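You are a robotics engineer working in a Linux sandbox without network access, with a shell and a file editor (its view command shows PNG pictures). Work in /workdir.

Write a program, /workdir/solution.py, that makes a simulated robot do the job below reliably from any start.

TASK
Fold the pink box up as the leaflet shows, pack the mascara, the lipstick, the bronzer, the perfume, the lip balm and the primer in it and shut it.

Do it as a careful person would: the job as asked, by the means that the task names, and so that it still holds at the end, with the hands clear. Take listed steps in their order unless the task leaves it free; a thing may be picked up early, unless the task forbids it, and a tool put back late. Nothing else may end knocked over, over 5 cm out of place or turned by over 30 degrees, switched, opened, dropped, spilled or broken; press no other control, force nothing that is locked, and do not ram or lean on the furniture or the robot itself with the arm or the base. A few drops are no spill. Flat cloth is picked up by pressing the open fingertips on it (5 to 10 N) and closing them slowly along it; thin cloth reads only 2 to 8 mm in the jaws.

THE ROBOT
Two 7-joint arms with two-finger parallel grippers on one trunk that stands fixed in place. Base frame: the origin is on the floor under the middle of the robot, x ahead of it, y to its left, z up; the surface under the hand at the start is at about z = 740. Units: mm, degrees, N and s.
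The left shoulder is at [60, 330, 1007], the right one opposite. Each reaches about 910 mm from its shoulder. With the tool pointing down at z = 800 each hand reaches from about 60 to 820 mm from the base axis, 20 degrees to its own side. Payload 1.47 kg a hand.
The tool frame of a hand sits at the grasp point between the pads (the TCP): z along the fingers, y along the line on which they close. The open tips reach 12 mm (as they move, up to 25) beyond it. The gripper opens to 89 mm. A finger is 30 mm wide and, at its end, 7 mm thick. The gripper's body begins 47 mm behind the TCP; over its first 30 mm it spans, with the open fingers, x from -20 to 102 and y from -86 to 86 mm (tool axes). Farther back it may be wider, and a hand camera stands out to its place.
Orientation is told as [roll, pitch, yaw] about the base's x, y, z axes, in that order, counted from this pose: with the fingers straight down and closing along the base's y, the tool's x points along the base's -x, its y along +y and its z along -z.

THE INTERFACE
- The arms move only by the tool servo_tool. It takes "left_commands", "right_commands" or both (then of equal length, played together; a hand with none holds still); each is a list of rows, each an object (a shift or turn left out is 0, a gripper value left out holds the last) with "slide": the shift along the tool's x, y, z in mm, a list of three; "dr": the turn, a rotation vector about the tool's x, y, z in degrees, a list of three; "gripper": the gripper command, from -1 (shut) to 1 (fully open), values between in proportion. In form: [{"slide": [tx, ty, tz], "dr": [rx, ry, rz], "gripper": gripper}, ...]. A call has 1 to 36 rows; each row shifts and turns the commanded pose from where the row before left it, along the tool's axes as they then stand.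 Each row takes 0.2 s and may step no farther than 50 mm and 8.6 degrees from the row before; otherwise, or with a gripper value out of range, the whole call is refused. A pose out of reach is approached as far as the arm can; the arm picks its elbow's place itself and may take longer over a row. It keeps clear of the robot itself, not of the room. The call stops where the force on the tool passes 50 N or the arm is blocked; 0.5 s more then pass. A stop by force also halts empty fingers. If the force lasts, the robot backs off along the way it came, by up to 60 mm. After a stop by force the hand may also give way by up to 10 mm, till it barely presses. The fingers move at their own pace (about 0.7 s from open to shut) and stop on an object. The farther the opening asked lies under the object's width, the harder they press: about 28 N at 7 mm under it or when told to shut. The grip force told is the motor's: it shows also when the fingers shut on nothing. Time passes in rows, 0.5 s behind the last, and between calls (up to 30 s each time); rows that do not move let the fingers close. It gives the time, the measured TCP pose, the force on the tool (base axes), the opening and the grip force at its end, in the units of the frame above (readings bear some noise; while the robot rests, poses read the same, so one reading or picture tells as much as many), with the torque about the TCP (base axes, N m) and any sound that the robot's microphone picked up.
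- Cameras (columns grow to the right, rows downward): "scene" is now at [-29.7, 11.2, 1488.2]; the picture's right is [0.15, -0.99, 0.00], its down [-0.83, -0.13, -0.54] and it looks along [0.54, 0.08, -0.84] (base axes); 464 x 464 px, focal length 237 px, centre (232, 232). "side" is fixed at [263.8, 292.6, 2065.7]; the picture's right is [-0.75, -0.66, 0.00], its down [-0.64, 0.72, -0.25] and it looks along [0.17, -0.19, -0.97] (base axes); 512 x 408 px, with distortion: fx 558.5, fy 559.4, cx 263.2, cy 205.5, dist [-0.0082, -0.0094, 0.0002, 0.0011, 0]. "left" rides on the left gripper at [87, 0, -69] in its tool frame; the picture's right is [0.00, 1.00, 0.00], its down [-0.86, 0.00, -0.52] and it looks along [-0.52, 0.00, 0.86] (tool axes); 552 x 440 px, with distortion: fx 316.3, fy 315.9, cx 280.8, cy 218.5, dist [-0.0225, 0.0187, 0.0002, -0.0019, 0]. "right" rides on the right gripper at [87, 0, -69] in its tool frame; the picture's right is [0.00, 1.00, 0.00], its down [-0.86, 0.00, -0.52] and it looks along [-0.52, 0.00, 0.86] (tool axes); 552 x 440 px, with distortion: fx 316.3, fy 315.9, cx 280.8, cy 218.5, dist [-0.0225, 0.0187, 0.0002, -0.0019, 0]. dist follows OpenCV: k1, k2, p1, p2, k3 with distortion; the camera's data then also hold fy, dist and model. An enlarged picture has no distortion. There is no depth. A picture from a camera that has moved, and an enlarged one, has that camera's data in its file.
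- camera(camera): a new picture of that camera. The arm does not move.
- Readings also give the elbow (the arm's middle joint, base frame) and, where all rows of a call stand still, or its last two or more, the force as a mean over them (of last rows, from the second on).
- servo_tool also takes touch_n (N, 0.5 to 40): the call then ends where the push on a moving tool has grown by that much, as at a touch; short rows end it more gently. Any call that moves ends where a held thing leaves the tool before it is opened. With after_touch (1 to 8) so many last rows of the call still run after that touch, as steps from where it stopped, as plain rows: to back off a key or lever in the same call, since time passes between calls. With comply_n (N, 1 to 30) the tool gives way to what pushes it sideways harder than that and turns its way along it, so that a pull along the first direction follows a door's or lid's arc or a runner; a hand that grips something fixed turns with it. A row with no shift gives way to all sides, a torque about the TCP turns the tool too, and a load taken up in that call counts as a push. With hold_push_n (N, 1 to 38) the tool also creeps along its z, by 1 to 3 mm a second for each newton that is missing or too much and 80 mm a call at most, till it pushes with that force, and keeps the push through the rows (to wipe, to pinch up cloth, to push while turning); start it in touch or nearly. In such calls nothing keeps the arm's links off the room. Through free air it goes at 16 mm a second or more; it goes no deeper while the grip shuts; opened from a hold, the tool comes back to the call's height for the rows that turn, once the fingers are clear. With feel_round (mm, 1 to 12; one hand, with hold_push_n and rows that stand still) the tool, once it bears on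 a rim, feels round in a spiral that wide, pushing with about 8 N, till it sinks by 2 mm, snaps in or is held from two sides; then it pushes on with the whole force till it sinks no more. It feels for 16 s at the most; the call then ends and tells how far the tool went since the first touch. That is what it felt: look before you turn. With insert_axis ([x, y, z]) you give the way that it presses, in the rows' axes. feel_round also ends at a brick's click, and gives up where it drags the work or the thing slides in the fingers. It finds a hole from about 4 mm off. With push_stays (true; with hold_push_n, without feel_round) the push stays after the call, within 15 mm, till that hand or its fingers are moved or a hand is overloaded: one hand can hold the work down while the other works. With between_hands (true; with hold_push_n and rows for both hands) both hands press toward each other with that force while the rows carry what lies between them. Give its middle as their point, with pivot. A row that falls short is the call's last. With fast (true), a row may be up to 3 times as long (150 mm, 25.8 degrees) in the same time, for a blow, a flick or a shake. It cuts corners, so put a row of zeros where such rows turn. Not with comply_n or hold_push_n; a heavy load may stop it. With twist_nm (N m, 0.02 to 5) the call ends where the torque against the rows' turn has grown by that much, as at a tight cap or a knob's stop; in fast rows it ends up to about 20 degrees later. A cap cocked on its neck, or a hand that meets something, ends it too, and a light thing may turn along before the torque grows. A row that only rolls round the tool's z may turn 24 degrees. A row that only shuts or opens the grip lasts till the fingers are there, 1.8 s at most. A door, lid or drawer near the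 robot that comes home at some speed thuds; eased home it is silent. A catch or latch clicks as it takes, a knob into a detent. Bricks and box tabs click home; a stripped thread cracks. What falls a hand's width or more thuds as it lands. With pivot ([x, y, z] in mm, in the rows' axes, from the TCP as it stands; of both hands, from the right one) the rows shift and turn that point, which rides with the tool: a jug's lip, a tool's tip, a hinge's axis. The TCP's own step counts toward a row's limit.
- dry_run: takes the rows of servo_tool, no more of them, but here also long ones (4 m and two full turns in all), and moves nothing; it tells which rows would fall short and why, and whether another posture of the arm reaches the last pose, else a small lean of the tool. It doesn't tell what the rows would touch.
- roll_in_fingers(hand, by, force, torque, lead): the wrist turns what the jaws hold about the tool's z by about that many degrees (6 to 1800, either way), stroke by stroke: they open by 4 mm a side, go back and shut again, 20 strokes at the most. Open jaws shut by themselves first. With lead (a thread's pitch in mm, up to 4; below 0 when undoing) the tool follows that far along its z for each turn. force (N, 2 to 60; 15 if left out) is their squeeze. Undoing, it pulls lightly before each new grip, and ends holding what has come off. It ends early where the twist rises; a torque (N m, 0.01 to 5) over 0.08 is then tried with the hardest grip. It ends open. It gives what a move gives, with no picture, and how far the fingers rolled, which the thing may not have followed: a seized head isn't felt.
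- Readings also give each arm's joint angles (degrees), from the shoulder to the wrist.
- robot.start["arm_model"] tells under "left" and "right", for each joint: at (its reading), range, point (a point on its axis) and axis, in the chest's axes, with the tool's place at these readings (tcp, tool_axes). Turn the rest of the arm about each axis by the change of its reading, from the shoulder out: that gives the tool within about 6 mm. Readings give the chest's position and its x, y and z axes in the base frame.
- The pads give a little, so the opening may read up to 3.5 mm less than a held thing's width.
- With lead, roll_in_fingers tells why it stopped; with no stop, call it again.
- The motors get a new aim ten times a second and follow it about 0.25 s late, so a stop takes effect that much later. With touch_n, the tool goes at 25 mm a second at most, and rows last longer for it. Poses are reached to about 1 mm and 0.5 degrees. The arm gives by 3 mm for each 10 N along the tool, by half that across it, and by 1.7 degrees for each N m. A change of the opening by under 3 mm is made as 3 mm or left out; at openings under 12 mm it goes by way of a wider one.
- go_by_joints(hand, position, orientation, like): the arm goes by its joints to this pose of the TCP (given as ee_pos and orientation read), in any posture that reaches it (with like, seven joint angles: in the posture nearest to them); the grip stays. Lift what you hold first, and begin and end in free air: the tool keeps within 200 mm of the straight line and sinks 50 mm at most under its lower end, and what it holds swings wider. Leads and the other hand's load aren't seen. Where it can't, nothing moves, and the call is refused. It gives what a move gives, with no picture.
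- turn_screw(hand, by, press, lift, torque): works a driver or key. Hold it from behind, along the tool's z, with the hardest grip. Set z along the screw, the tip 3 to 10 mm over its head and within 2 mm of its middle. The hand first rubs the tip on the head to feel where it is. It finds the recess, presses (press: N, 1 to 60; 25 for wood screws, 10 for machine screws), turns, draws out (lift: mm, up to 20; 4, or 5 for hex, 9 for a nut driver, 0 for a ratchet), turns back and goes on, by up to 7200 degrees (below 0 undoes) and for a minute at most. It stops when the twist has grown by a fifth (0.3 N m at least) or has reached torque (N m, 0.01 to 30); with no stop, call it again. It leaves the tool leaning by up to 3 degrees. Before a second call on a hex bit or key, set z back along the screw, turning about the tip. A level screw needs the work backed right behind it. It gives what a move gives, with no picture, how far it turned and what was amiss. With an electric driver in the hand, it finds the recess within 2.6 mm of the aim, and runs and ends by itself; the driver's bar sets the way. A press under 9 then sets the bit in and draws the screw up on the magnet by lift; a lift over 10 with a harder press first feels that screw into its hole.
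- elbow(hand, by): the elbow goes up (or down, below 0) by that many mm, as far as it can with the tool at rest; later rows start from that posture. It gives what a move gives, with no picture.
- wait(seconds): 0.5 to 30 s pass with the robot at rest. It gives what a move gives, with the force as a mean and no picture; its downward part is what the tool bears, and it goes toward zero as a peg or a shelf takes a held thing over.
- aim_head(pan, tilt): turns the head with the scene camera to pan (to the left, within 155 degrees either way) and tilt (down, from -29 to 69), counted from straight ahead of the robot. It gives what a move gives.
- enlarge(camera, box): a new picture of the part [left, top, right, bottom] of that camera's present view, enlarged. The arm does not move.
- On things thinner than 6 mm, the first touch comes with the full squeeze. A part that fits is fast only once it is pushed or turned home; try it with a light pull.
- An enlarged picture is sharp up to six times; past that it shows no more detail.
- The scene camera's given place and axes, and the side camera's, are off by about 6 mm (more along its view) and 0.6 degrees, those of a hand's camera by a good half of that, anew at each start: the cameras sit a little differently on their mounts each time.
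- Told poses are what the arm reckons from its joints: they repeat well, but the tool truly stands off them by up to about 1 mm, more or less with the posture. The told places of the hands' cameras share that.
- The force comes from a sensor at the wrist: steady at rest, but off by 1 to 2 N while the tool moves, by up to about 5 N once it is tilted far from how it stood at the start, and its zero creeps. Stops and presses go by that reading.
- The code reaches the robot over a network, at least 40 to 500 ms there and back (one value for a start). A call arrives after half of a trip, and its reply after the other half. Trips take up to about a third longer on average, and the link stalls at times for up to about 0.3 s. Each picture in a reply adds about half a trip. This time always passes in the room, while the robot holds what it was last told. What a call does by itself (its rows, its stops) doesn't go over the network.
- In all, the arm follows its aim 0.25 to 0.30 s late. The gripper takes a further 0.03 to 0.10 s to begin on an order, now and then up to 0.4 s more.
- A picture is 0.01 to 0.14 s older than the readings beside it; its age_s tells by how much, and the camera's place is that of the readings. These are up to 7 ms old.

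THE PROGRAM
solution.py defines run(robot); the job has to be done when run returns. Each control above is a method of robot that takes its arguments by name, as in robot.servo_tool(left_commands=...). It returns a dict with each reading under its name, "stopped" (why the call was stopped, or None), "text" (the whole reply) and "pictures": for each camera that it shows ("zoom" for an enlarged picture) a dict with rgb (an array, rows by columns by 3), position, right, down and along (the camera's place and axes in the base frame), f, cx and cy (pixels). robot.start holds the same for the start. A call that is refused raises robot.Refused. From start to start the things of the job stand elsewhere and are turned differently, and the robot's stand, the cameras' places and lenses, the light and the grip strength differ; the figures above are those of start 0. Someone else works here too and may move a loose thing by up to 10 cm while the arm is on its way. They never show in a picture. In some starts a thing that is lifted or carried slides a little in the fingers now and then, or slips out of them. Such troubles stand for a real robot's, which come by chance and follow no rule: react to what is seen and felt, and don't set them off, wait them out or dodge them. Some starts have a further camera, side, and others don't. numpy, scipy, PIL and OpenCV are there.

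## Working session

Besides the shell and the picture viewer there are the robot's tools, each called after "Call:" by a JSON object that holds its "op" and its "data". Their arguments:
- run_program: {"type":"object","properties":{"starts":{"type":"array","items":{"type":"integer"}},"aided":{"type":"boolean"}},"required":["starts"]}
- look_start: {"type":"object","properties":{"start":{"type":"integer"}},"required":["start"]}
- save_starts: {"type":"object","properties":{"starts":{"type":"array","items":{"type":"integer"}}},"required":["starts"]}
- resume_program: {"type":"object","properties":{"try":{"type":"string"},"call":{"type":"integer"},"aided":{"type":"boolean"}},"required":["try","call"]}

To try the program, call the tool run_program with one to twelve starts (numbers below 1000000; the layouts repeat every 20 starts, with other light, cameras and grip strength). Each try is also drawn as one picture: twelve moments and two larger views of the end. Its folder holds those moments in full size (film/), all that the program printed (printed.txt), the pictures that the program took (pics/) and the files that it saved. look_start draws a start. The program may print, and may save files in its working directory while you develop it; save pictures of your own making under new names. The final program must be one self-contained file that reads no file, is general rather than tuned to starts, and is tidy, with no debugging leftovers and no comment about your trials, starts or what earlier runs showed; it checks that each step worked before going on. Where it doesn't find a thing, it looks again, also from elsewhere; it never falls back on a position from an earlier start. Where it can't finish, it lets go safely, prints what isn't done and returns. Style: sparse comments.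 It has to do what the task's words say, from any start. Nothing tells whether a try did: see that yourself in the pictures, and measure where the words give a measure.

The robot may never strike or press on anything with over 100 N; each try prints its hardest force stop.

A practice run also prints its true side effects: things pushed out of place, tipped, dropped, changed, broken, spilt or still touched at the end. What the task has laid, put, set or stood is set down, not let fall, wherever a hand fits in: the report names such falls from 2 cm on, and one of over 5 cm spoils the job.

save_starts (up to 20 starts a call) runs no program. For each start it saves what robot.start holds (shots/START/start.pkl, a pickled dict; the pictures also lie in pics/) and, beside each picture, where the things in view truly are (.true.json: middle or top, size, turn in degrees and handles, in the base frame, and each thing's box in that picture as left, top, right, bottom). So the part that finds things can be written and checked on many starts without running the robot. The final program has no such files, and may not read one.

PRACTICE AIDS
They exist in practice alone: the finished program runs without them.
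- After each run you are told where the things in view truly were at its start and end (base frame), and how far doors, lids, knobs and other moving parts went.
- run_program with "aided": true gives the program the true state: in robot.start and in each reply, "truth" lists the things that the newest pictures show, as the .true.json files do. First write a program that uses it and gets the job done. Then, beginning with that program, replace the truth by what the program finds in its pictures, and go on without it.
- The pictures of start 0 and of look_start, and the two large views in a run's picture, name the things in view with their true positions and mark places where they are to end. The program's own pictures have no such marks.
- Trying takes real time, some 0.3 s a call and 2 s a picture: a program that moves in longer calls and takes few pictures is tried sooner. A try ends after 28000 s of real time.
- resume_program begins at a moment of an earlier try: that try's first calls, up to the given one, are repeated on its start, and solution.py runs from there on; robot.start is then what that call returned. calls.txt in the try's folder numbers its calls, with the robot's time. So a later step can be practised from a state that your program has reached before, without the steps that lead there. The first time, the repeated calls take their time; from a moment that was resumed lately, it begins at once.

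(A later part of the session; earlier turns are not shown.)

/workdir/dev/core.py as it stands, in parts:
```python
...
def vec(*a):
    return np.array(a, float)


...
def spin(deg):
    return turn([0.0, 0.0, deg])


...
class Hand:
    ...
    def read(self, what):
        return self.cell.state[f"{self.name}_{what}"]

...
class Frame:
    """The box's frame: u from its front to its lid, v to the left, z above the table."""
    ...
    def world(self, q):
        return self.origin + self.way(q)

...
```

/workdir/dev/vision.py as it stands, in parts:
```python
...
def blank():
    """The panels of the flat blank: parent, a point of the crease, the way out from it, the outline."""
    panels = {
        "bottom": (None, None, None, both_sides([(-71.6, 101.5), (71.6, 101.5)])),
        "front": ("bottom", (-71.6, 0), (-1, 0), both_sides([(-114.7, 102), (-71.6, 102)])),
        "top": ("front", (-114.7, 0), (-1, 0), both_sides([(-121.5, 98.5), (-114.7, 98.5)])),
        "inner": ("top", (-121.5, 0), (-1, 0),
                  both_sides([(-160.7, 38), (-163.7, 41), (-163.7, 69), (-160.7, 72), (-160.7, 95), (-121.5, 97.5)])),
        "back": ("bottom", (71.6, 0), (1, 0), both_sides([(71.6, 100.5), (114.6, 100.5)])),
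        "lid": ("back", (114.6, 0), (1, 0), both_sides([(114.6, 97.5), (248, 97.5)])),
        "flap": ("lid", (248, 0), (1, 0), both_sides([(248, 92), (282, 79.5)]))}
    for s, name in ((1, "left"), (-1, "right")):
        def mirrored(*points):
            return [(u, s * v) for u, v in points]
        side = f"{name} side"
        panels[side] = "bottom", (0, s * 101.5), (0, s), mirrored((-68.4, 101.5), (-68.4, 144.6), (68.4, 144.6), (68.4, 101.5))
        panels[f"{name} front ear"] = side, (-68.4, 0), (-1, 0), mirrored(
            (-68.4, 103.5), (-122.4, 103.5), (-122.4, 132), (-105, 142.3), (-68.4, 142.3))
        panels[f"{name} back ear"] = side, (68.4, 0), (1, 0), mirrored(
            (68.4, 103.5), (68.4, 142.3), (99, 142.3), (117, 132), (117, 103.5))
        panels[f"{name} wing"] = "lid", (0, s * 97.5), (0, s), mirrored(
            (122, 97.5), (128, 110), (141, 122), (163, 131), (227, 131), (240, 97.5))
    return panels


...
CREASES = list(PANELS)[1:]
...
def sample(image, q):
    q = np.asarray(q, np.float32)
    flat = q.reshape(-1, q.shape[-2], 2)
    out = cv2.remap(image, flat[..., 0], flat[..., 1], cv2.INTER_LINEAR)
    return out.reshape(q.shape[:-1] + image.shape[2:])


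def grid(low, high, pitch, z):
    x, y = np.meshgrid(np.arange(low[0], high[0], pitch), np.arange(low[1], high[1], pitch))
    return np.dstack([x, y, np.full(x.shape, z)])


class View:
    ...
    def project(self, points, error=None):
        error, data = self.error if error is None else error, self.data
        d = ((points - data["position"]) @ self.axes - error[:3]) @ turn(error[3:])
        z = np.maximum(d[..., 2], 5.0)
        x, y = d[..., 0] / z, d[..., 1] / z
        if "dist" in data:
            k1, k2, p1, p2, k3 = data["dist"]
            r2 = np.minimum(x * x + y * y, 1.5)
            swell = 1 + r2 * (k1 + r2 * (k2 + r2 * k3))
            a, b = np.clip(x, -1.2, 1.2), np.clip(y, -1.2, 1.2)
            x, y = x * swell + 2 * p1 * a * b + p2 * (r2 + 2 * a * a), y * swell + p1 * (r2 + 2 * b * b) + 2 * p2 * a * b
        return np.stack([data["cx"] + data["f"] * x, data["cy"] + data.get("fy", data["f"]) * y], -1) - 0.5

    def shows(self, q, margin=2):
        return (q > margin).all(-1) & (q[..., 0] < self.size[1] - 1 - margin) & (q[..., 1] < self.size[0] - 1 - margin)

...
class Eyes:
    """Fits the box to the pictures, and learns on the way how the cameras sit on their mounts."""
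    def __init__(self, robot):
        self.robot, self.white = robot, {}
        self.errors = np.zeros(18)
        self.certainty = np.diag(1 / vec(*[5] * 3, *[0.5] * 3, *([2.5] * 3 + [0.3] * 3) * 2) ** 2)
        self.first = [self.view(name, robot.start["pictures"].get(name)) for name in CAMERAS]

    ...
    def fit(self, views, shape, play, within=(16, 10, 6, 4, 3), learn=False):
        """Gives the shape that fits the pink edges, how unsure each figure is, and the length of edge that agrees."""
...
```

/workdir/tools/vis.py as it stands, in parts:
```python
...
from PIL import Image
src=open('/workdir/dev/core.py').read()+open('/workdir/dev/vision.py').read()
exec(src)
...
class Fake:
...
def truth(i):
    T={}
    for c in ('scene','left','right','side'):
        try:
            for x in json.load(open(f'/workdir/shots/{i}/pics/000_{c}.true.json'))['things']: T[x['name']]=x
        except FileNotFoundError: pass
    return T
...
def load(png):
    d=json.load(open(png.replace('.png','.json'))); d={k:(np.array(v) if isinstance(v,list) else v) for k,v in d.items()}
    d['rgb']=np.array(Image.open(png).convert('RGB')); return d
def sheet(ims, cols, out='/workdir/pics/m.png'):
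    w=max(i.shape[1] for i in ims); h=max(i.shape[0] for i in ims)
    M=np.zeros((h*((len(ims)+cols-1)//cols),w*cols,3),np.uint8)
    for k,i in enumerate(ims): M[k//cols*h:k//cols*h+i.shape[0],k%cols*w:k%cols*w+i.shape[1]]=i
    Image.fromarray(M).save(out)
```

```bash
cd /workdir; cat > tools/t4.py <<'EOF'
exec(open('/workdir/tools/vis.py').read())
np.set_printoptions(precision=2)
ims=[]
for i in (12,5,16):
    s=pickle.load(open(f'/workdir/shots/{i}/start.pkl','rb')); T=truth(i)
    E=Eyes(Fake(s)); b=T['pink box']
    f,sd,L=E.fit(E.first, vec(*b['centre'][:2],b['yaw']+90,*[0]*len(CREASES)), [0.01]*len(CREASES), learn=True)
    v,e,_=[x for x in E.seen if x[0].name=='left'][0]
    names,local,found,normal,scale=e
    raw=v.data['rgb'].astype(np.float32)/v.white.astype(np.float32)
    for nm in ('left side','flap'):
        k=(names==nm)&((abs(local[:,0]-282)<.1)|(nm!='flap'))
        line=found[k][:,None]+np.arange(-5,6)[None,:,None]*normal[k][:,None]
        p=sample(raw,line).mean(0)
        print(i,nm,scale[k].mean()); print(p.T); print(p[:,0]+p[:,2]-2*p[:,1])
        q=found[k][len(found[k])//2].astype(int)
        ims.append(cv2.resize(v.data['rgb'][max(0,q[1]-20):q[1]+20,q[0]-20:q[0]+20],None,fx=10,fy=10,interpolation=cv2.INTER_NEAREST))
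sheet(ims,3)
EOF
python3 tools/t4.py
```

```text
12 left side 1.2140280446699758
[[1.02 1.02 1.02 1.01 1.01 1.02 1.03 1.03 1.03 1.04 1.05]
 [0.81 0.81 0.82 0.83 0.85 0.93 1.   1.02 1.03 1.05 1.06]
 [0.9  0.9  0.9  0.91 0.92 0.97 1.02 1.03 1.04 1.05 1.06]]
[ 0.3   0.29  0.28  0.27  0.22  0.13  0.05  0.01  0.    0.   -0.  ]
12 flap 1.6775603884259869
[[0.98 0.98 0.98 0.96 0.95 0.97 1.   0.99 0.98 0.98 0.98]
 [0.76 0.76 0.77 0.76 0.78 0.87 0.95 0.97 0.97 0.97 0.98]
 [0.84 0.84 0.84 0.84 0.84 0.91 0.97 0.98 0.97 0.97 0.98]]
[0.29 0.29 0.29 0.28 0.23 0.14 0.06 0.02 0.01 0.   0.  ]
5 left side 1.3208807300085368
[[1.01 1.01 1.01 1.01 0.99 1.   1.02 1.02 1.02 1.03 1.04]
 [0.79 0.8  0.8  0.8  0.83 0.91 0.99 1.01 1.03 1.04 1.05]
 [0.89 0.89 0.9  0.9  0.9  0.96 1.02 1.03 1.04 1.05 1.07]]
[0.31 0.31 0.31 0.29 0.24 0.15 0.07 0.02 0.01 0.01 0.01]
5 flap 1.8313925890337783
[[0.99 0.99 0.99 0.97 0.95 0.99 1.02 1.   0.99 0.99 1.  ]
 [0.76 0.76 0.76 0.76 0.77 0.88 0.98 0.99 0.99 0.99 1.  ]
 [0.85 0.85 0.85 0.84 0.84 0.92 1.   1.   0.99 0.99 1.  ]]
[0.31 0.31 0.31 0.3  0.25 0.16 0.07 0.02 0.01 0.   0.  ]
16 left side 0.8816879570016221
[[0.95 0.95 0.95 0.95 0.93 0.93 0.95 0.94 0.95 0.96 0.97]
 [0.75 0.75 0.75 0.76 0.77 0.84 0.91 0.93 0.95 0.96 0.98]
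 [0.83 0.83 0.83 0.83 0.84 0.88 0.93 0.94 0.95 0.96 0.98]]
[0.28 0.28 0.27 0.26 0.22 0.14 0.06 0.02 0.   0.   0.  ]
16 flap 1.2854295212714024
[[0.89 0.89 0.88 0.87 0.86 0.86 0.86 0.85 0.84 0.85 0.86]
 [0.69 0.68 0.67 0.67 0.7  0.76 0.81 0.83 0.83 0.84 0.85]
 [0.75 0.75 0.74 0.74 0.75 0.79 0.82 0.82 0.83 0.83 0.84]]
[ 0.27  0.27  0.27  0.26  0.21  0.13  0.05  0.01  0.    0.   -0.  ]
```

View /workdir/pics/m.png

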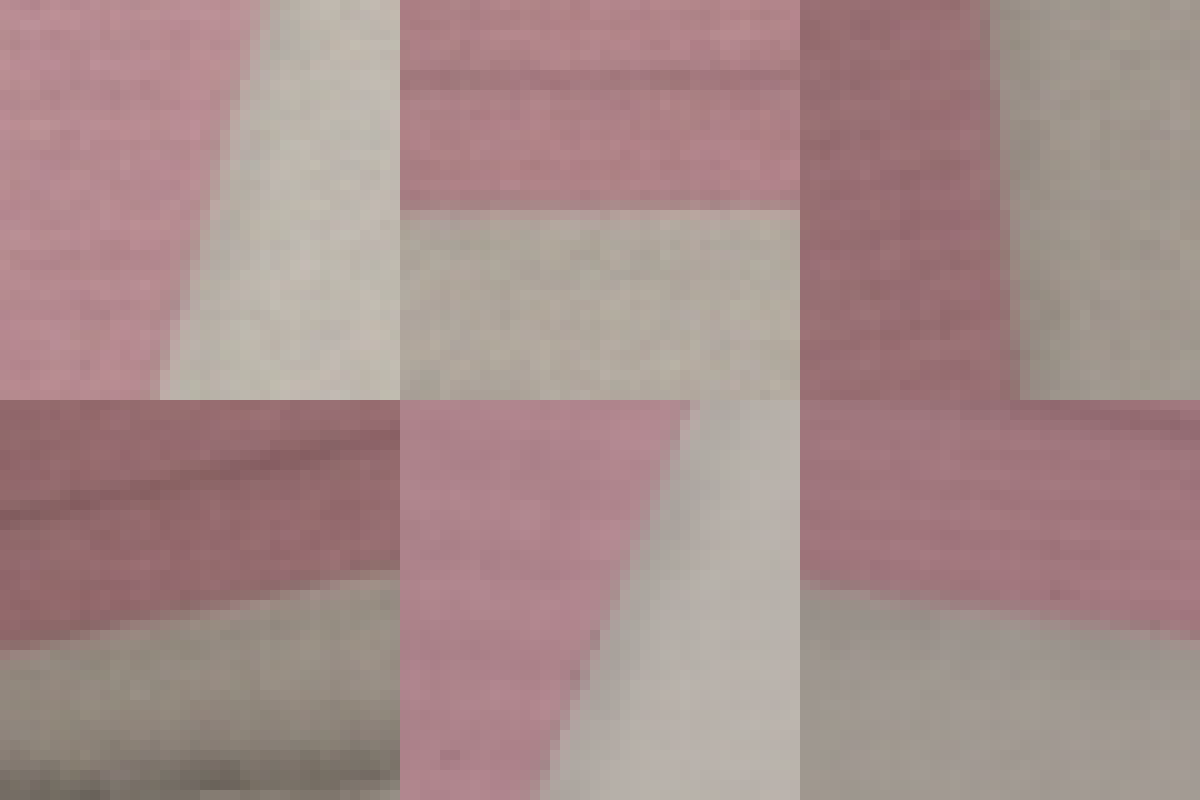

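```bash
cd /workdir; python3 - <<'EOF'
s=open('dev/vision.py').read()
s=s.replace("(282, 79.5)","(281.5, 79.5)")
s=s.replace("vec(*[5] * 3, *[0.5] * 3, *([2.5] * 3 + [0.3] * 3) * 2)","vec(5, 5, 8, *[0.5] * 3, *[2.5, 2.5, 4.5, 0.3, 0.3, 0.3] * 2)")
s=s.replace('''data.get("fy", data["f"]) * y], -1) - 0.5''','''data.get("fy", data["f"]) * y], -1) - 0.5 * ("dist" not in data)''')
open('dev/vision.py','w').write(s)
EOF
cat > tools/t5.py <<'EOF'
exec(open('/workdir/tools/vis.py').read())
np.set_printoptions(precision=2)
acc={}; ims=[]
for i in range(20):
    s=pickle.load(open(f'/workdir/shots/{i}/start.pkl','rb')); T=truth(i)
    E=Eyes(Fake(s)); b=T['pink box']
    f,sd,L=E.fit(E.first, vec(*b['centre'][:2],b['yaw']+90,*[0]*len(CREASES)), [0.01]*len(CREASES), learn=True)
    for v in E.first[1:]:
        for n,x in T.items():
            if 'pink' in n: continue
            F=Frame(*x['centre'][:2],x['yaw']); z=x['foot_top_z'][1]-740
            spots={n:[(a*x['size'][0],c*x['size'][1]) for a in np.linspace(-.25,.25,9) for c in np.linspace(-.25,.25,5)]}
            if n=='lipstick': spots={'lip+':[(a,c) for a in range(20,30) for c in (-4,0,4)],'lip-':[(-a,c) for a in range(20,30) for c in (-4,0,4)]}
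            if 'board' in n: spots={n:[(a,c) for a in (-90,0,90) for c in (-115,115,-40,40)]}
            for m,pts in spots.items():
                q=v.project(np.array([F.world((*p,z)) for p in pts]))
                if v.shows(q).all():
                    c=np.median(sample(v.rgb,q),0); acc.setdefault(m,[]).append([*(c/c.sum()),c.mean()])
    v=E.first[2]
    w=T.get('small work board')
    if w and i<14:
        F=Frame(*w['centre'][:2],w['yaw'])
        g=grid((-130,-150),(130,150),0.8,0); P=F.origin+g@spin(F.yaw).T+[0,0,28]
        ims.append(np.clip(sample(v.rgb,v.project(P))*170,0,255).astype(np.uint8))
for k,a in acc.items():
    a=np.array(a); print(k,len(a),np.percentile(a,[5,50,95],axis=0).T.round(2).tolist())
sheet(ims[:10],5)
EOF
python3 tools/t5.py
```

```text
mascara 35 [[0.31, 0.31, 0.32], [0.25, 0.27, 0.28], [0.4, 0.41, 0.44], [0.52, 0.62, 0.72]]
lip+ 36 [[0.54, 0.55, 0.59], [0.19, 0.2, 0.21], [0.23, 0.24, 0.25], [0.43, 0.49, 0.55]]
lip- 34 [[0.41, 0.42, 0.43], [0.35, 0.36, 0.36], [0.21, 0.22, 0.23], [0.6, 0.72, 0.9]]
bronzer 37 [[0.32, 0.33, 0.34], [0.33, 0.33, 0.33], [0.33, 0.34, 0.35], [0.25, 0.31, 0.4]]
perfume 31 [[0.19, 0.22, 0.24], [0.38, 0.38, 0.4], [0.39, 0.39, 0.41], [0.6, 0.71, 0.81]]
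primer 29 [[0.32, 0.33, 0.33], [0.33, 0.33, 0.33], [0.34, 0.34, 0.35], [1.05, 1.19, 1.26]]
lip balm 26 [[0.46, 0.46, 0.47], [0.39, 0.4, 0.4], [0.14, 0.14, 0.15], [0.71, 0.79, 0.85]]
small work board 14 [[0.31, 0.31, 0.32], [0.33, 0.33, 0.33], [0.35, 0.36, 0.36], [0.71, 0.77, 0.81]]
```

View /workdir/pics/m.png

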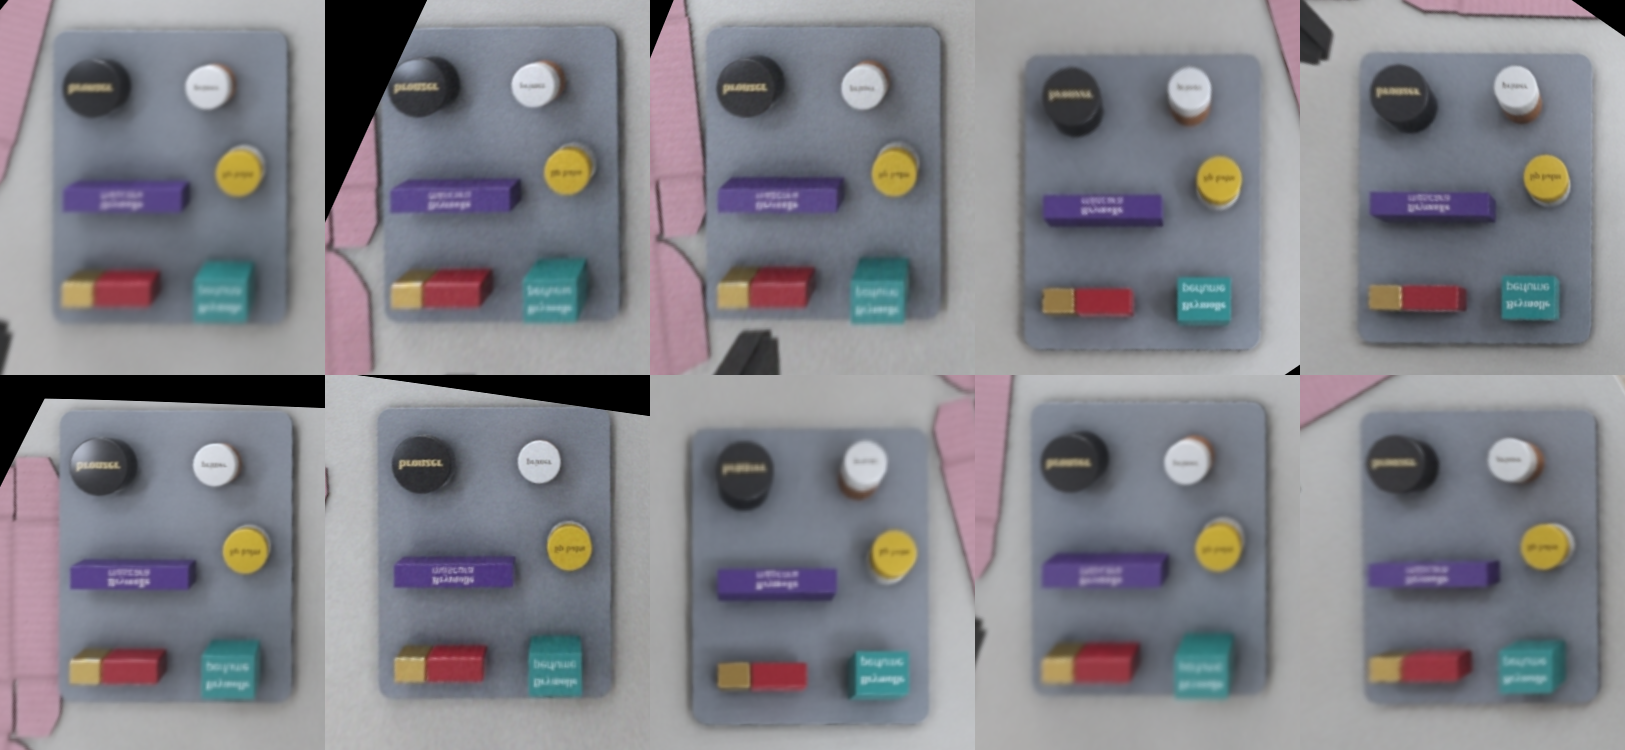

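```bash
cd /workdir && wc -l dev/*.py tools/* && cat dev/core.py dev/dbg.py
```

```text
  208 dev/core.py
   54 dev/dbg.py
   11 dev/e1.py
   28 dev/e10.py
   13 dev/e11.py
   35 dev/e12.py
   23 dev/e13.py
   72 dev/e14.py
  106 dev/e15.py
   14 dev/e2.py
   26 dev/e3.py
   18 dev/e4.py
    7 dev/e5.py
    5 dev/e6.py
   17 dev/e7.py
   13 dev/e8.py
   42 dev/e9.py
  226 dev/fold.py
   89 dev/lib0.py
  255 dev/vision.py
    2 tools/last.sh
    2 tools/mk.sh
   10 tools/mont.py
   15 tools/ov.py
   27 tools/rect.py
    3 tools/res.sh
   17 tools/t1.py
   27 tools/t2.py
   11 tools/t3.py
   18 tools/t4.py
   27 tools/t5.py
   15 tools/top.py
   34 tools/vis.py
 1470 total
import re

import numpy as np
import cv2
from scipy.spatial.transform import Rotation

TABLE = 740.0
CARD = 3.0
R_DOWN = np.diag([-1.0, 1.0, -1.0])
UP = np.array([0.0, 0.0, 1.0])


class Failed(Exception):
    pass


def vec(*a):
    return np.array(a, float)


def sin(deg):
    return np.sin(np.radians(deg))


def cos(deg):
    return np.cos(np.radians(deg))


def norm(a):
    return float(np.linalg.norm(a))


def wrap(deg):
    return (deg + 180.0) % 360.0 - 180.0


def turn(rotvec):
    return Rotation.from_rotvec(rotvec, degrees=True).as_matrix()


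def spin(deg):
    return turn([0.0, 0.0, deg])


def reach(width):
    """How far the fingertips stand beyond the TCP at this opening."""
    return np.sqrt(56.7 ** 2 - ((width - 17.0) / 2) ** 2) - 31.6


class Pose:
    """TCP position, unwrapped yaw, the lean of the hand's top (degrees along x, y) and the opening."""

    def __init__(self, p, yaw, lean=(0, 0), width=0.0):
        self.p, self.yaw, self.lean, self.width = np.array(p, float), float(yaw), np.array(lean[:2], float), float(width)

    @property
    def axes(self):
        return turn([-self.lean[1], self.lean[0], 0.0]) @ spin(self.yaw) @ R_DOWN

    def tip(self, side=0):
        return self.p + self.axes @ vec(0, side * self.width / 2, reach(self.width))

    def shifted(self, d):
        return Pose(self.p + d, self.yaw, self.lean, self.width)

    def opened(self, width):
        return Pose(self.p, self.yaw, self.lean, width)

    def toward(self, other, t):
        return Pose(self.p + t * (other.p - self.p), self.yaw + t * (other.yaw - self.yaw),
                    self.lean + t * (other.lean - self.lean), other.width)


class Hand:
    def __init__(self, cell, name):
        self.cell, self.name = cell, name
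        self.sign = 1 if name == "left" else -1
        self.zero = np.zeros(3)
        self.aim = None
        self.aim = self.pose

    def read(self, what):
        return self.cell.state[f"{self.name}_{what}"]

    @property
    def pose(self):
        p = np.array(self.read("ee_pos"), float)
        R = Rotation.from_euler("xyz", self.read("orientation"), degrees=True).as_matrix()
        top = R[:, 2]
        lean = top[:2] / max(norm(top[:2]), 1e-9) * np.degrees(np.arccos(np.clip(top[2], -1, 1)))
        flat = turn([-lean[1], lean[0], 0.0]).T @ R
        yaw = np.degrees(np.arctan2(flat[1, 0], flat[0, 0]))
        near = self.aim.yaw if self.aim else self.sign * (165 + self.read("joint angles")[6])
        return Pose(p, near + wrap(yaw - near), lean, self.read("grip_width"))

    @property
    def force(self):
        return np.array(self.read("wrist_force"), float) - self.zero

    def tare(self):
        self.zero = np.array(self.read("wrist_force"), float)

    def sync(self):
        self.aim = self.pose.opened(self.aim.width)

    def split(self, way, step):
        out, last = [], self.aim
        for goal in way:
            angle = abs(goal.yaw - last.yaw) + norm(goal.lean - last.lean)
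            n = int(max(1, np.ceil(norm(goal.p - last.p) / step - 1e-6), np.ceil(angle / 8.4)))
            out += [last.toward(goal, (i + 1) / n) for i in range(n)]
            last = goal
        return out

    def rows(self, poses):
        out, last = [], self.aim
        for q in poses:
            R = last.axes
            out.append({"slide": (R.T @ (q.p - last.p)).tolist(),
                        "dr": Rotation.from_matrix(R.T @ q.axes).as_rotvec(degrees=True).tolist(),
                        "gripper": float(np.clip(q.width / 44.5 - 1, -1, 1))})
            last = q
        return out

    def move(self, *way, step=40.0, **options):
        return self.cell.play({self: self.split(way, step)}, **options)

    def shift(self, d, **options):
        return self.move(self.aim.shifted(d), **options)

    def press(self, d, force, most, first=0.0, stiffness=2.0):
        """Go along d, by the given way at most, till the steady push there is about the force."""
        gone, step = 0.0, first
        while True:
            if step:
                self.shift(step * d, step=2.5)
                gone += step
            missing = force + self.force @ d
            if missing < 1.0:
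                return True
            step = min(most - gone, 4.0, max(missing / stiffness, 2.0 if missing > force - 1.0 else 0.0))
            if step < 0.2:
                return False

    def arrive(self, goal, within=0.6, most=25.0):
        """Make up for the arm's give until the tool really stands at the goal."""
        for _ in range(4):
            miss = goal.p - self.pose.p
            if norm(miss) < within or norm(self.force) > most:
                break
            self.shift(miss * min(1.0, 6.0 / norm(miss)), step=3.0)


class Cell:
    def __init__(self, robot):
        self.robot, self.state = robot, robot.start
        self.left, self.right = Hand(self, "left"), Hand(self, "right")

    def play(self, plan, carrying=False, **options):
        """Run the hands through their lists of poses; gives the reason of a stop, if any."""
        count, first = max(len(poses) for poses in plan.values()), 0
        while first < count:
            last = min(first + 36, count)
            part = {hand: (poses + [poses[-1]] * count)[first:last] for hand, poses in plan.items()}
            self.state = self.robot.servo_tool(**{f"{hand.name}_commands": hand.rows(poses) for hand, poses in part.items()}, **options)
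            stopped, text = self.state["stopped"], self.state["text"]
            short = "out of reach" in text
            note(self)
            for hand in (self.left, self.right):
                if hand in part:
                    hand.aim = part[hand][-1]
                if stopped or short or hand not in part or "hold_push_n" in options:
                    hand.sync()
            if short and not stopped:
                raise Failed("a pose is out of reach")
            if stopped and (carrying or "held thing" not in stopped):
                return stopped
            if stopped:
                row = re.search(r"in row (\d+)", text)
                done = first + (int(row.group(1)) - 1 if row else last - first - 1)
                plan = {hand: hand.split(poses[min(done, len(poses) - 1):][:1], 10.0) + poses[done + 1:] for hand, poses in plan.items()}
                count, last = max(len(poses) for poses in plan.values()), 0
            first = last
        return None


class Frame:
    """The box's frame: u from its front to its lid, v to the left, z above the table."""

    def __init__(self, x, y, yaw):
        self.origin, self.yaw = vec(x, y, TABLE), float(yaw)

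    def toward(self, other, t):
        return Frame(*(self.origin + t * (other.origin - self.origin))[:2], self.yaw + t * (other.yaw - self.yaw))

    def way(self, d):
        return spin(self.yaw) @ vec(*d, *[0] * (3 - len(d)))

    def world(self, q):
        return self.origin + self.way(q)

    def local(self, p):
        return spin(-self.yaw) @ (p - self.origin)

    def pose(self, q, yaw, width=0.0, side=0, lean=(0, 0)):
        """The pose with the end of one pad's inner face (side +-1), or the middle of both (0), at q."""
        pose = Pose((0, 0, 0), yaw + self.yaw, self.way(lean), width)
        return pose.shifted(self.world(q) - pose.tip(side))

np.set_printoptions(suppress=True, precision=1)
NCALL = [0]
def log(*a):
    with open('log.txt', 'a') as f: print(*a, file=f)
def note(cell):
    t = cell.state['text']
    extra = [l for l in t.split('\n') if not l.startswith(('clock', 'left_', 'right_', 'chest', 'head', 'stops so', 'left joints', 'right joints')) and 'changed by as much as was asked' not in l]
    if extra: log('   #', ' | '.join(e[:160] for e in extra))
SH = {'right': 'R', 'left': 'L', 'back': 'b', 'front': 'f'}
def angles(r):
    return ' '.join('%s=%.0f' % (''.join(SH.get(w, w) for w in t['name'][9:].split()), t['now']) for t in sorted(r.get('truth', []), key=lambda t: t['name']) if 'now' in t)
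def boxof(r):
    return [(t['centre'], t['yaw'], t['tilt']) for t in r.get('truth', []) if t['name'] == 'pink box']
def pinhole(cam, P):
    d = np.asarray(P, float) - np.array(cam['position'])
    z = d @ np.array(cam['along'])
    return np.stack([cam['cx'] + cam['f'] * (d @ np.array(cam['right'])) / z, cam['cy'] + cam.get('fy', cam['f']) * (d @ np.array(cam['down'])) / z], -1)
CAMS = {}
def peek(job, tag='', at=(0, 0, 20), half=45, cam='scene'):
    robot = job.cell.robot
    if cam in ('left', 'right'):
        r = robot.camera(camera=cam)
    else:
        if cam not in CAMS: CAMS[cam] = robot.start['pictures'].get(cam) or robot.camera(camera=cam)['pictures'][cam]
        u, v = pinhole(CAMS[cam], job.box.world(at))
        r = robot.enlarge(camera=cam, box=[int(u - half), int(v - half), int(u + half), int(v + half)])
    log('SEE', tag, 't=%.0f' % job.cell.state['clock'], angles(r), boxof(r))
    return r
def true_frame(r):
    for t in r.get('truth', []):
        if t['name'] == 'pink box':
            c = t['centre']; yaw = t['yaw'] + 90
            for s in r['truth']:
                if s['name'] in ('pink box front wall', 'pink box back wall'):
                    a = np.array(s['axis']); a = a * np.sign(a[1]); yaw = (yaw + 2 * np.degrees(np.arctan2(-a[0], a[1]))) / 3; break
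            return Frame(c[0], c[1], yaw)
def show(job, hand, tag='', side=0):
    log(tag, hand.name[0], 'tip', job.box.local(hand.pose.tip(side)), 'F', spin(-job.box.yaw) @ hand.force, 'w', hand.read('grip_width'), hand.read('gripper_force'))

def retruth(job):
    r = job.cell.robot.camera(camera='scene'); f = true_frame(r)
    if f is None: f = true_frame(job.cell.robot.camera(camera='side'))
    log('FRAME', job.box and (job.box.origin[:2], round(job.box.yaw, 1)), '->', f.origin[:2], round(f.yaw, 1), angles(r))
    job.box = f
    if job.holder: job.anchor = job.holder.pose

def resume(robot, frame, holder=None, lw=0, rw=0):
    job = Job(robot); job.box = frame
    job.left.aim.width, job.right.aim.width = lw, rw
    log('RESUME yaws', job.left.aim.yaw, job.right.aim.yaw)
    if holder:
        job.holder = getattr(job, holder); job.anchor = job.holder.pose
    return job
```

```bash
cd /workdir && cat dev/vision.py
```

```text
def both_sides(half):
    return half + [(u, -v) for u, v in reversed(half)]


def blank():
    """The panels of the flat blank: parent, a point of the crease, the way out from it, the outline."""
    panels = {
        "bottom": (None, None, None, both_sides([(-71.6, 101.5), (71.6, 101.5)])),
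        "front": ("bottom", (-71.6, 0), (-1, 0), both_sides([(-114.7, 102), (-71.6, 102)])),
        "top": ("front", (-114.7, 0), (-1, 0), both_sides([(-121.5, 98.5), (-114.7, 98.5)])),
        "inner": ("top", (-121.5, 0), (-1, 0),
                  both_sides([(-160.7, 38), (-163.7, 41), (-163.7, 69), (-160.7, 72), (-160.7, 95), (-121.5, 97.5)])),
        "back": ("bottom", (71.6, 0), (1, 0), both_sides([(71.6, 100.5), (114.6, 100.5)])),
        "lid": ("back", (114.6, 0), (1, 0), both_sides([(114.6, 97.5), (248, 97.5)])),
        "flap": ("lid", (248, 0), (1, 0), both_sides([(248, 92), (281.5, 79.5)]))}
    for s, name in ((1, "left"), (-1, "right")):
        def mirrored(*points):
            return [(u, s * v) for u, v in points]
        side = f"{name} side"
        panels[side] = "bottom", (0, s * 101.5), (0, s), mirrored((-68.4, 101.5), (-68.4, 144.6), (68.4, 144.6), (68.4, 101.5))
        panels[f"{name} front ear"] = side, (-68.4, 0), (-1, 0), mirrored(
            (-68.4, 103.5), (-122.4, 103.5), (-122.4, 132), (-105, 142.3), (-68.4, 142.3))
        panels[f"{name} back ear"] = side, (68.4, 0), (1, 0), mirrored(
            (68.4, 103.5), (68.4, 142.3), (99, 142.3), (117, 132), (117, 103.5))
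        panels[f"{name} wing"] = "lid", (0, s * 97.5), (0, s), mirrored(
            (122, 97.5), (128, 110), (141, 122), (163, 131), (227, 131), (240, 97.5))
    return panels


PANELS = blank()
CREASES = list(PANELS)[1:]
CAMERAS = ("scene", "left", "right")
PINK = 0.11


def unfold(shape):
    """Each panel's turn and shift into the base frame. A shape is x, y, yaw and the creases' angles."""
    placed = {"bottom": (spin(shape[2]), vec(shape[0], shape[1], TABLE + CARD / 2))}
    for name, angle in zip(CREASES, shape[3:]):
        parent, point, out, _ = PANELS[name]
        (R, t), fold, point = placed[parent], turn(angle * vec(out[1], -out[0], 0)), vec(*point, 0)
        placed[name] = R @ fold, t + R @ (point - fold @ point)
    return placed


def faces(shape, eye):
    """The outline of each panel's face toward the eye."""
    for name, (R, t) in unfold(shape).items():
        lift = CARD / 2 * np.sign((eye - t) @ R[:, 2])
        yield name, np.array([(*p, lift) for p in PANELS[name][3]]), R, t


def paint(size, outlines):
    mask = np.zeros(size, np.uint8)
    for outline in outlines:
        cv2.fillPoly(mask, [np.round(np.clip(outline, -4000, 4000) * 16).astype(np.int32)], 1, shift=4)
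    return mask


def sample(image, q):
    q = np.asarray(q, np.float32)
    flat = q.reshape(-1, q.shape[-2], 2)
    out = cv2.remap(image, flat[..., 0], flat[..., 1], cv2.INTER_LINEAR)
    return out.reshape(q.shape[:-1] + image.shape[2:])


def grid(low, high, pitch, z):
    x, y = np.meshgrid(np.arange(low[0], high[0], pitch), np.arange(low[1], high[1], pitch))
    return np.dstack([x, y, np.full(x.shape, z)])


class View:
    """A picture, with colours told as shares of the table's. The error is the mount's shift and turn."""

    def __init__(self, name, data, white=None, error=np.zeros(6)):
        self.name, self.data, self.error = name, data, error
        self.axes = np.column_stack([data["right"], data["down"], data["along"]])
        rgb = cv2.GaussianBlur(np.asarray(data["rgb"], np.float32), (0, 0), 0.7)
        self.size = rgb.shape[:2]
        self.white = self.table_colour(rgb) if white is None else white
        self.rgb = rgb / self.white.astype(np.float32)
        self.light = self.rgb.mean(2)
        self.shares = (self.rgb + 0.01) / (3 * self.light[..., None] + 0.03)
        self.pink = np.clip((1 - 3 * self.shares[..., 1]) / PINK, -0.3, 1.2) * np.clip(self.light / 0.12 - 1, 0, 1)
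        self.pink[(self.shares[..., 0] < self.shares[..., 2] - 0.02)] = 0

    @property
    def eye(self):
        return self.data["position"] + self.axes @ self.error[:3]

    def table_colour(self, rgb):
        q = self.project(grid((380, -350), (720, 480), 6, TABLE)).reshape(-1, 2)
        colours = sample(rgb, q[self.shows(q)])
        colours = colours[colours[:, 1] > 0.6 * np.percentile(colours[:, 1], 90)]
        green = colours[:, 1] / colours.sum(1)
        return np.median(colours[green >= np.median(green)], 0)

    def depth(self, points):
        return (points - self.eye) @ self.axes[:, 2]

    def project(self, points, error=None):
        error, data = self.error if error is None else error, self.data
        d = ((points - data["position"]) @ self.axes - error[:3]) @ turn(error[3:])
        z = np.maximum(d[..., 2], 5.0)
        x, y = d[..., 0] / z, d[..., 1] / z
        if "dist" in data:
            k1, k2, p1, p2, k3 = data["dist"]
            r2 = np.minimum(x * x + y * y, 1.5)
            swell = 1 + r2 * (k1 + r2 * (k2 + r2 * k3))
            a, b = np.clip(x, -1.2, 1.2), np.clip(y, -1.2, 1.2)
            x, y = x * swell + 2 * p1 * a * b + p2 * (r2 + 2 * a * a), y * swell + p1 * (r2 + 2 * b * b) + 2 * p2 * a * b
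        return np.stack([data["cx"] + data["f"] * x, data["cy"] + data.get("fy", data["f"]) * y], -1) - 0.5 * ("dist" not in data)

    def shows(self, q, margin=2):
        return (q > margin).all(-1) & (q[..., 0] < self.size[1] - 1 - margin) & (q[..., 1] < self.size[0] - 1 - margin)

    def silhouette(self, shape):
        outlines = []
        for _, outline, R, t in faces(shape, self.eye):
            ring = outline @ R.T + t
            ring = (ring[:, None] + np.linspace(0, 1, 6, endpoint=False)[:, None] * (np.roll(ring, -1, 0) - ring)[:, None])
            outlines.append(self.project(ring.reshape(-1, 3)))
        return paint(self.size, outlines)

    def edges(self, shape, within):
        """Points on the box's silhouette, and the pink edges found across it within so many mm."""
        mask, names, local, world, along = self.silhouette(shape).astype(np.float32), [], [], [], []
        for name, outline, R, t in faces(shape, self.eye):
            for a, b in zip(outline, np.roll(outline, -1, 0)):
                n = int(norm(b - a) // 6)
                for point in a + (np.arange(n)[:, None] + 0.5) / max(n, 1) * (b - a):
                    names.append(name), local.append(point), world.append(R @ point + t), along.append(R @ (b - a) / norm(b - a))
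        names, local, world = np.array(names), np.array(local), np.array(world)
        q, depth = self.project(world), self.depth(world)
        tangent = self.project(world + along) - q
        tangent /= np.linalg.norm(tangent, axis=1, keepdims=True) + 1e-9
        normal, scale = tangent[:, ::-1] * (1, -1), np.maximum(depth, 1) / self.data["f"]
        width = np.clip(2.5 / scale, 2.5, 8)[:, None]
        filled = sample(mask, q + width * normal) - sample(mask, q - width * normal)
        normal *= -np.sign(filled)[:, None]
        keep = (abs(filled) > 0.9) & self.shows(q, 6) & (depth > 40)
        if not keep.any():
            return None
        names, local, q, tangent, normal, scale, width = (x[keep] for x in (names, local, q, tangent, normal, scale, width))
        stride = width / 4
        n = int(min(80, np.ceil((within / scale[:, None] / stride).max()))) + 5
        offset = np.arange(-n, n + 1) * stride
        line = q[:, None] + offset[..., None] * normal[:, None]
        pink = np.mean([sample(self.pink, line + k * (0.7 * width * tangent)[:, None]) for k in (-1, 0, 1)], 0)
        total = np.cumsum(np.minimum(pink, 1), 1)
        at = np.arange(5, 2 * n - 4)
        inside, outside = (total[:, at - 1] - total[:, at - 5]) / 4, (total[:, at + 4] - total[:, at]) / 4
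        way = offset[:, at] * scale[:, None]
        score = (inside - outside) * (1 - 0.3 * abs(way) / within) * (abs(way) <= within) * self.shows(line[:, at], 4)
        rows, best = np.arange(len(q)), score.argmax(1)
        span = at[best][:, None] + np.arange(-4, 5)
        around = pink[rows[:, None], span]
        high, low = around[:, :2].mean(1), around[:, -2:].mean(1)
        around = around * sample(self.light, line[rows[:, None], span])
        around -= around[:, -2:].mean(1, keepdims=True)
        part = np.clip(around / np.maximum(around[:, :2].mean(1, keepdims=True), 0.02), 0, 1).sum(1) - 4.5
        found = q + (offset[rows, at[best]] + part * stride[:, 0])[:, None] * normal
        lit = sample(self.light, found + 1.3 * width * normal) > 0.5 * sample(self.light, found - 1.3 * width * normal)
        good = (score[rows, best] > 0.35) & (high - low > 0.55) & (low < 0.4) & lit
        return [x[good] for x in (names, local, found, normal, scale)] if good.any() else None

    def misses(self, edges, placed, error):
        names, local, found, normal, scale = edges
        world = np.empty_like(local)
        for name in set(names):
            R, t = placed[name]
            world[names == name] = local[names == name] @ R.T + t
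        return ((self.project(world, error) - found) * normal).sum(1) * scale


class Eyes:
    """Fits the box to the pictures, and learns on the way how the cameras sit on their mounts."""

    def __init__(self, robot):
        self.robot, self.white = robot, {}
        self.errors = np.zeros(18)
        self.certainty = np.diag(1 / vec(5, 5, 8, *[0.5] * 3, *[2.5, 2.5, 4.5, 0.3, 0.3, 0.3] * 2) ** 2)
        self.first = [self.view(name, robot.start["pictures"].get(name)) for name in CAMERAS]

    def view(self, name, data=None):
        data = data or self.robot.camera(camera=name)["pictures"][name]
        view = View(name, data, self.white.get(name), self.errors.reshape(3, 6)[CAMERAS.index(name)])
        self.white[name] = view.white
        return view

    def zoom(self, points):
        q = self.first[0].project(np.array(points))
        middle, half = (q.min(0) + q.max(0)) / 2, np.clip(np.ptp(q, axis=0).max() / 2, 39, 200)
        middle = np.clip(middle, half, np.array(self.first[0].size[::-1]) - half)
        box = [int(x) for x in (*(middle - half), *(middle + half))]
        return self.view("scene", self.robot.enlarge(camera="scene", box=box)["pictures"]["zoom"])

    def search(self, views, shape, far, yaws):
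        """The place within so many mm at which the box covers the most pink."""
        pitch, size = 4.0, 330.0
        plane = grid(shape[:2] - size - far, shape[:2] + size + far, pitch, TABLE + CARD)
        maps = []
        for view in views:
            q = view.project(plane)
            maps.append((np.minimum(sample(view.pink, q), 1) - 0.3) * view.shows(q) * (view.depth(plane) > 40))
        best, n = (-np.inf, shape), int(2 * size / pitch)
        for yaw in yaws:
            turned, score = vec(*shape[:2], yaw, *shape[3:]), 0
            for view, seen in zip(views, maps):
                rings = [outline @ R.T + t - view.eye for _, outline, R, t in faces(turned, view.eye)]
                rings = [view.eye + ring * (TABLE + CARD - view.eye[2]) / np.minimum(ring[:, 2:], -20) for ring in rings]
                mask = paint((n, n), [(ring[:, :2] - shape[:2] + size) / pitch for ring in rings])
                score = score + cv2.matchTemplate(seen.astype(np.float32), mask.astype(np.float32), cv2.TM_CCORR)
            _, top, _, place = cv2.minMaxLoc(score)
            if top > best[0]:
                best = top, vec(*(shape[:2] - far + pitch * np.array(place)), *turned[2:])
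        return best[1]

    def fit(self, views, shape, play, within=(16, 10, 6, 4, 3), learn=False):
        """Gives the shape that fits the pink edges, how unsure each figure is, and the length of edge that agrees."""
        k = len(shape)
        prior = np.zeros((k + 18, k + 18))
        prior[:k, :k], prior[k:, k:] = np.diag(1 / vec(30, 30, 10, *play) ** 2), self.certainty
        start = np.concatenate([shape, self.errors])
        x = start.copy()
        for limit in within:
            seen = []
            for view in views:
                first = k + 6 * CAMERAS.index(view.name)
                view.error = x[first:first + 6].copy()
                edges = view.edges(x[:k], limit)
                if edges:
                    seen.append((view, edges, first))
            if not seen:
                return shape, np.full(k, np.inf), 0.0

            def misses(x):
                placed = unfold(x[:k])
                return np.concatenate([view.misses(edges, placed, x[first:first + 6]) for view, edges, first in seen])
            miss = misses(x)
            slope = np.column_stack([(misses(x + 0.05 * e) - miss) / 0.05 for e in np.eye(len(x))])
            noise = np.concatenate([np.hypot(1.5, edges[4]) for _, edges, _ in seen])
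            step = np.zeros(len(x))
            for tight in (0.5, 0.35, 0.25, 0.25):
                weight = 1 / noise ** 2 / (1 + ((miss + slope @ step) / (tight * limit + 0.4)) ** 2) ** 2
                curve = prior + slope.T @ (weight[:, None] * slope)
                step = np.linalg.solve(curve, prior @ (start - x) - slope.T @ (weight * miss))
            x += step
        spread = np.linalg.inv(curve)
        if learn:
            self.errors, self.certainty = x[k:], np.linalg.inv(spread[k:, k:])
        self.seen = seen
        return x[:k], np.sqrt(np.diag(spread))[:k], 6.0 * (abs(miss + slope @ step) < 1.5).sum()
```

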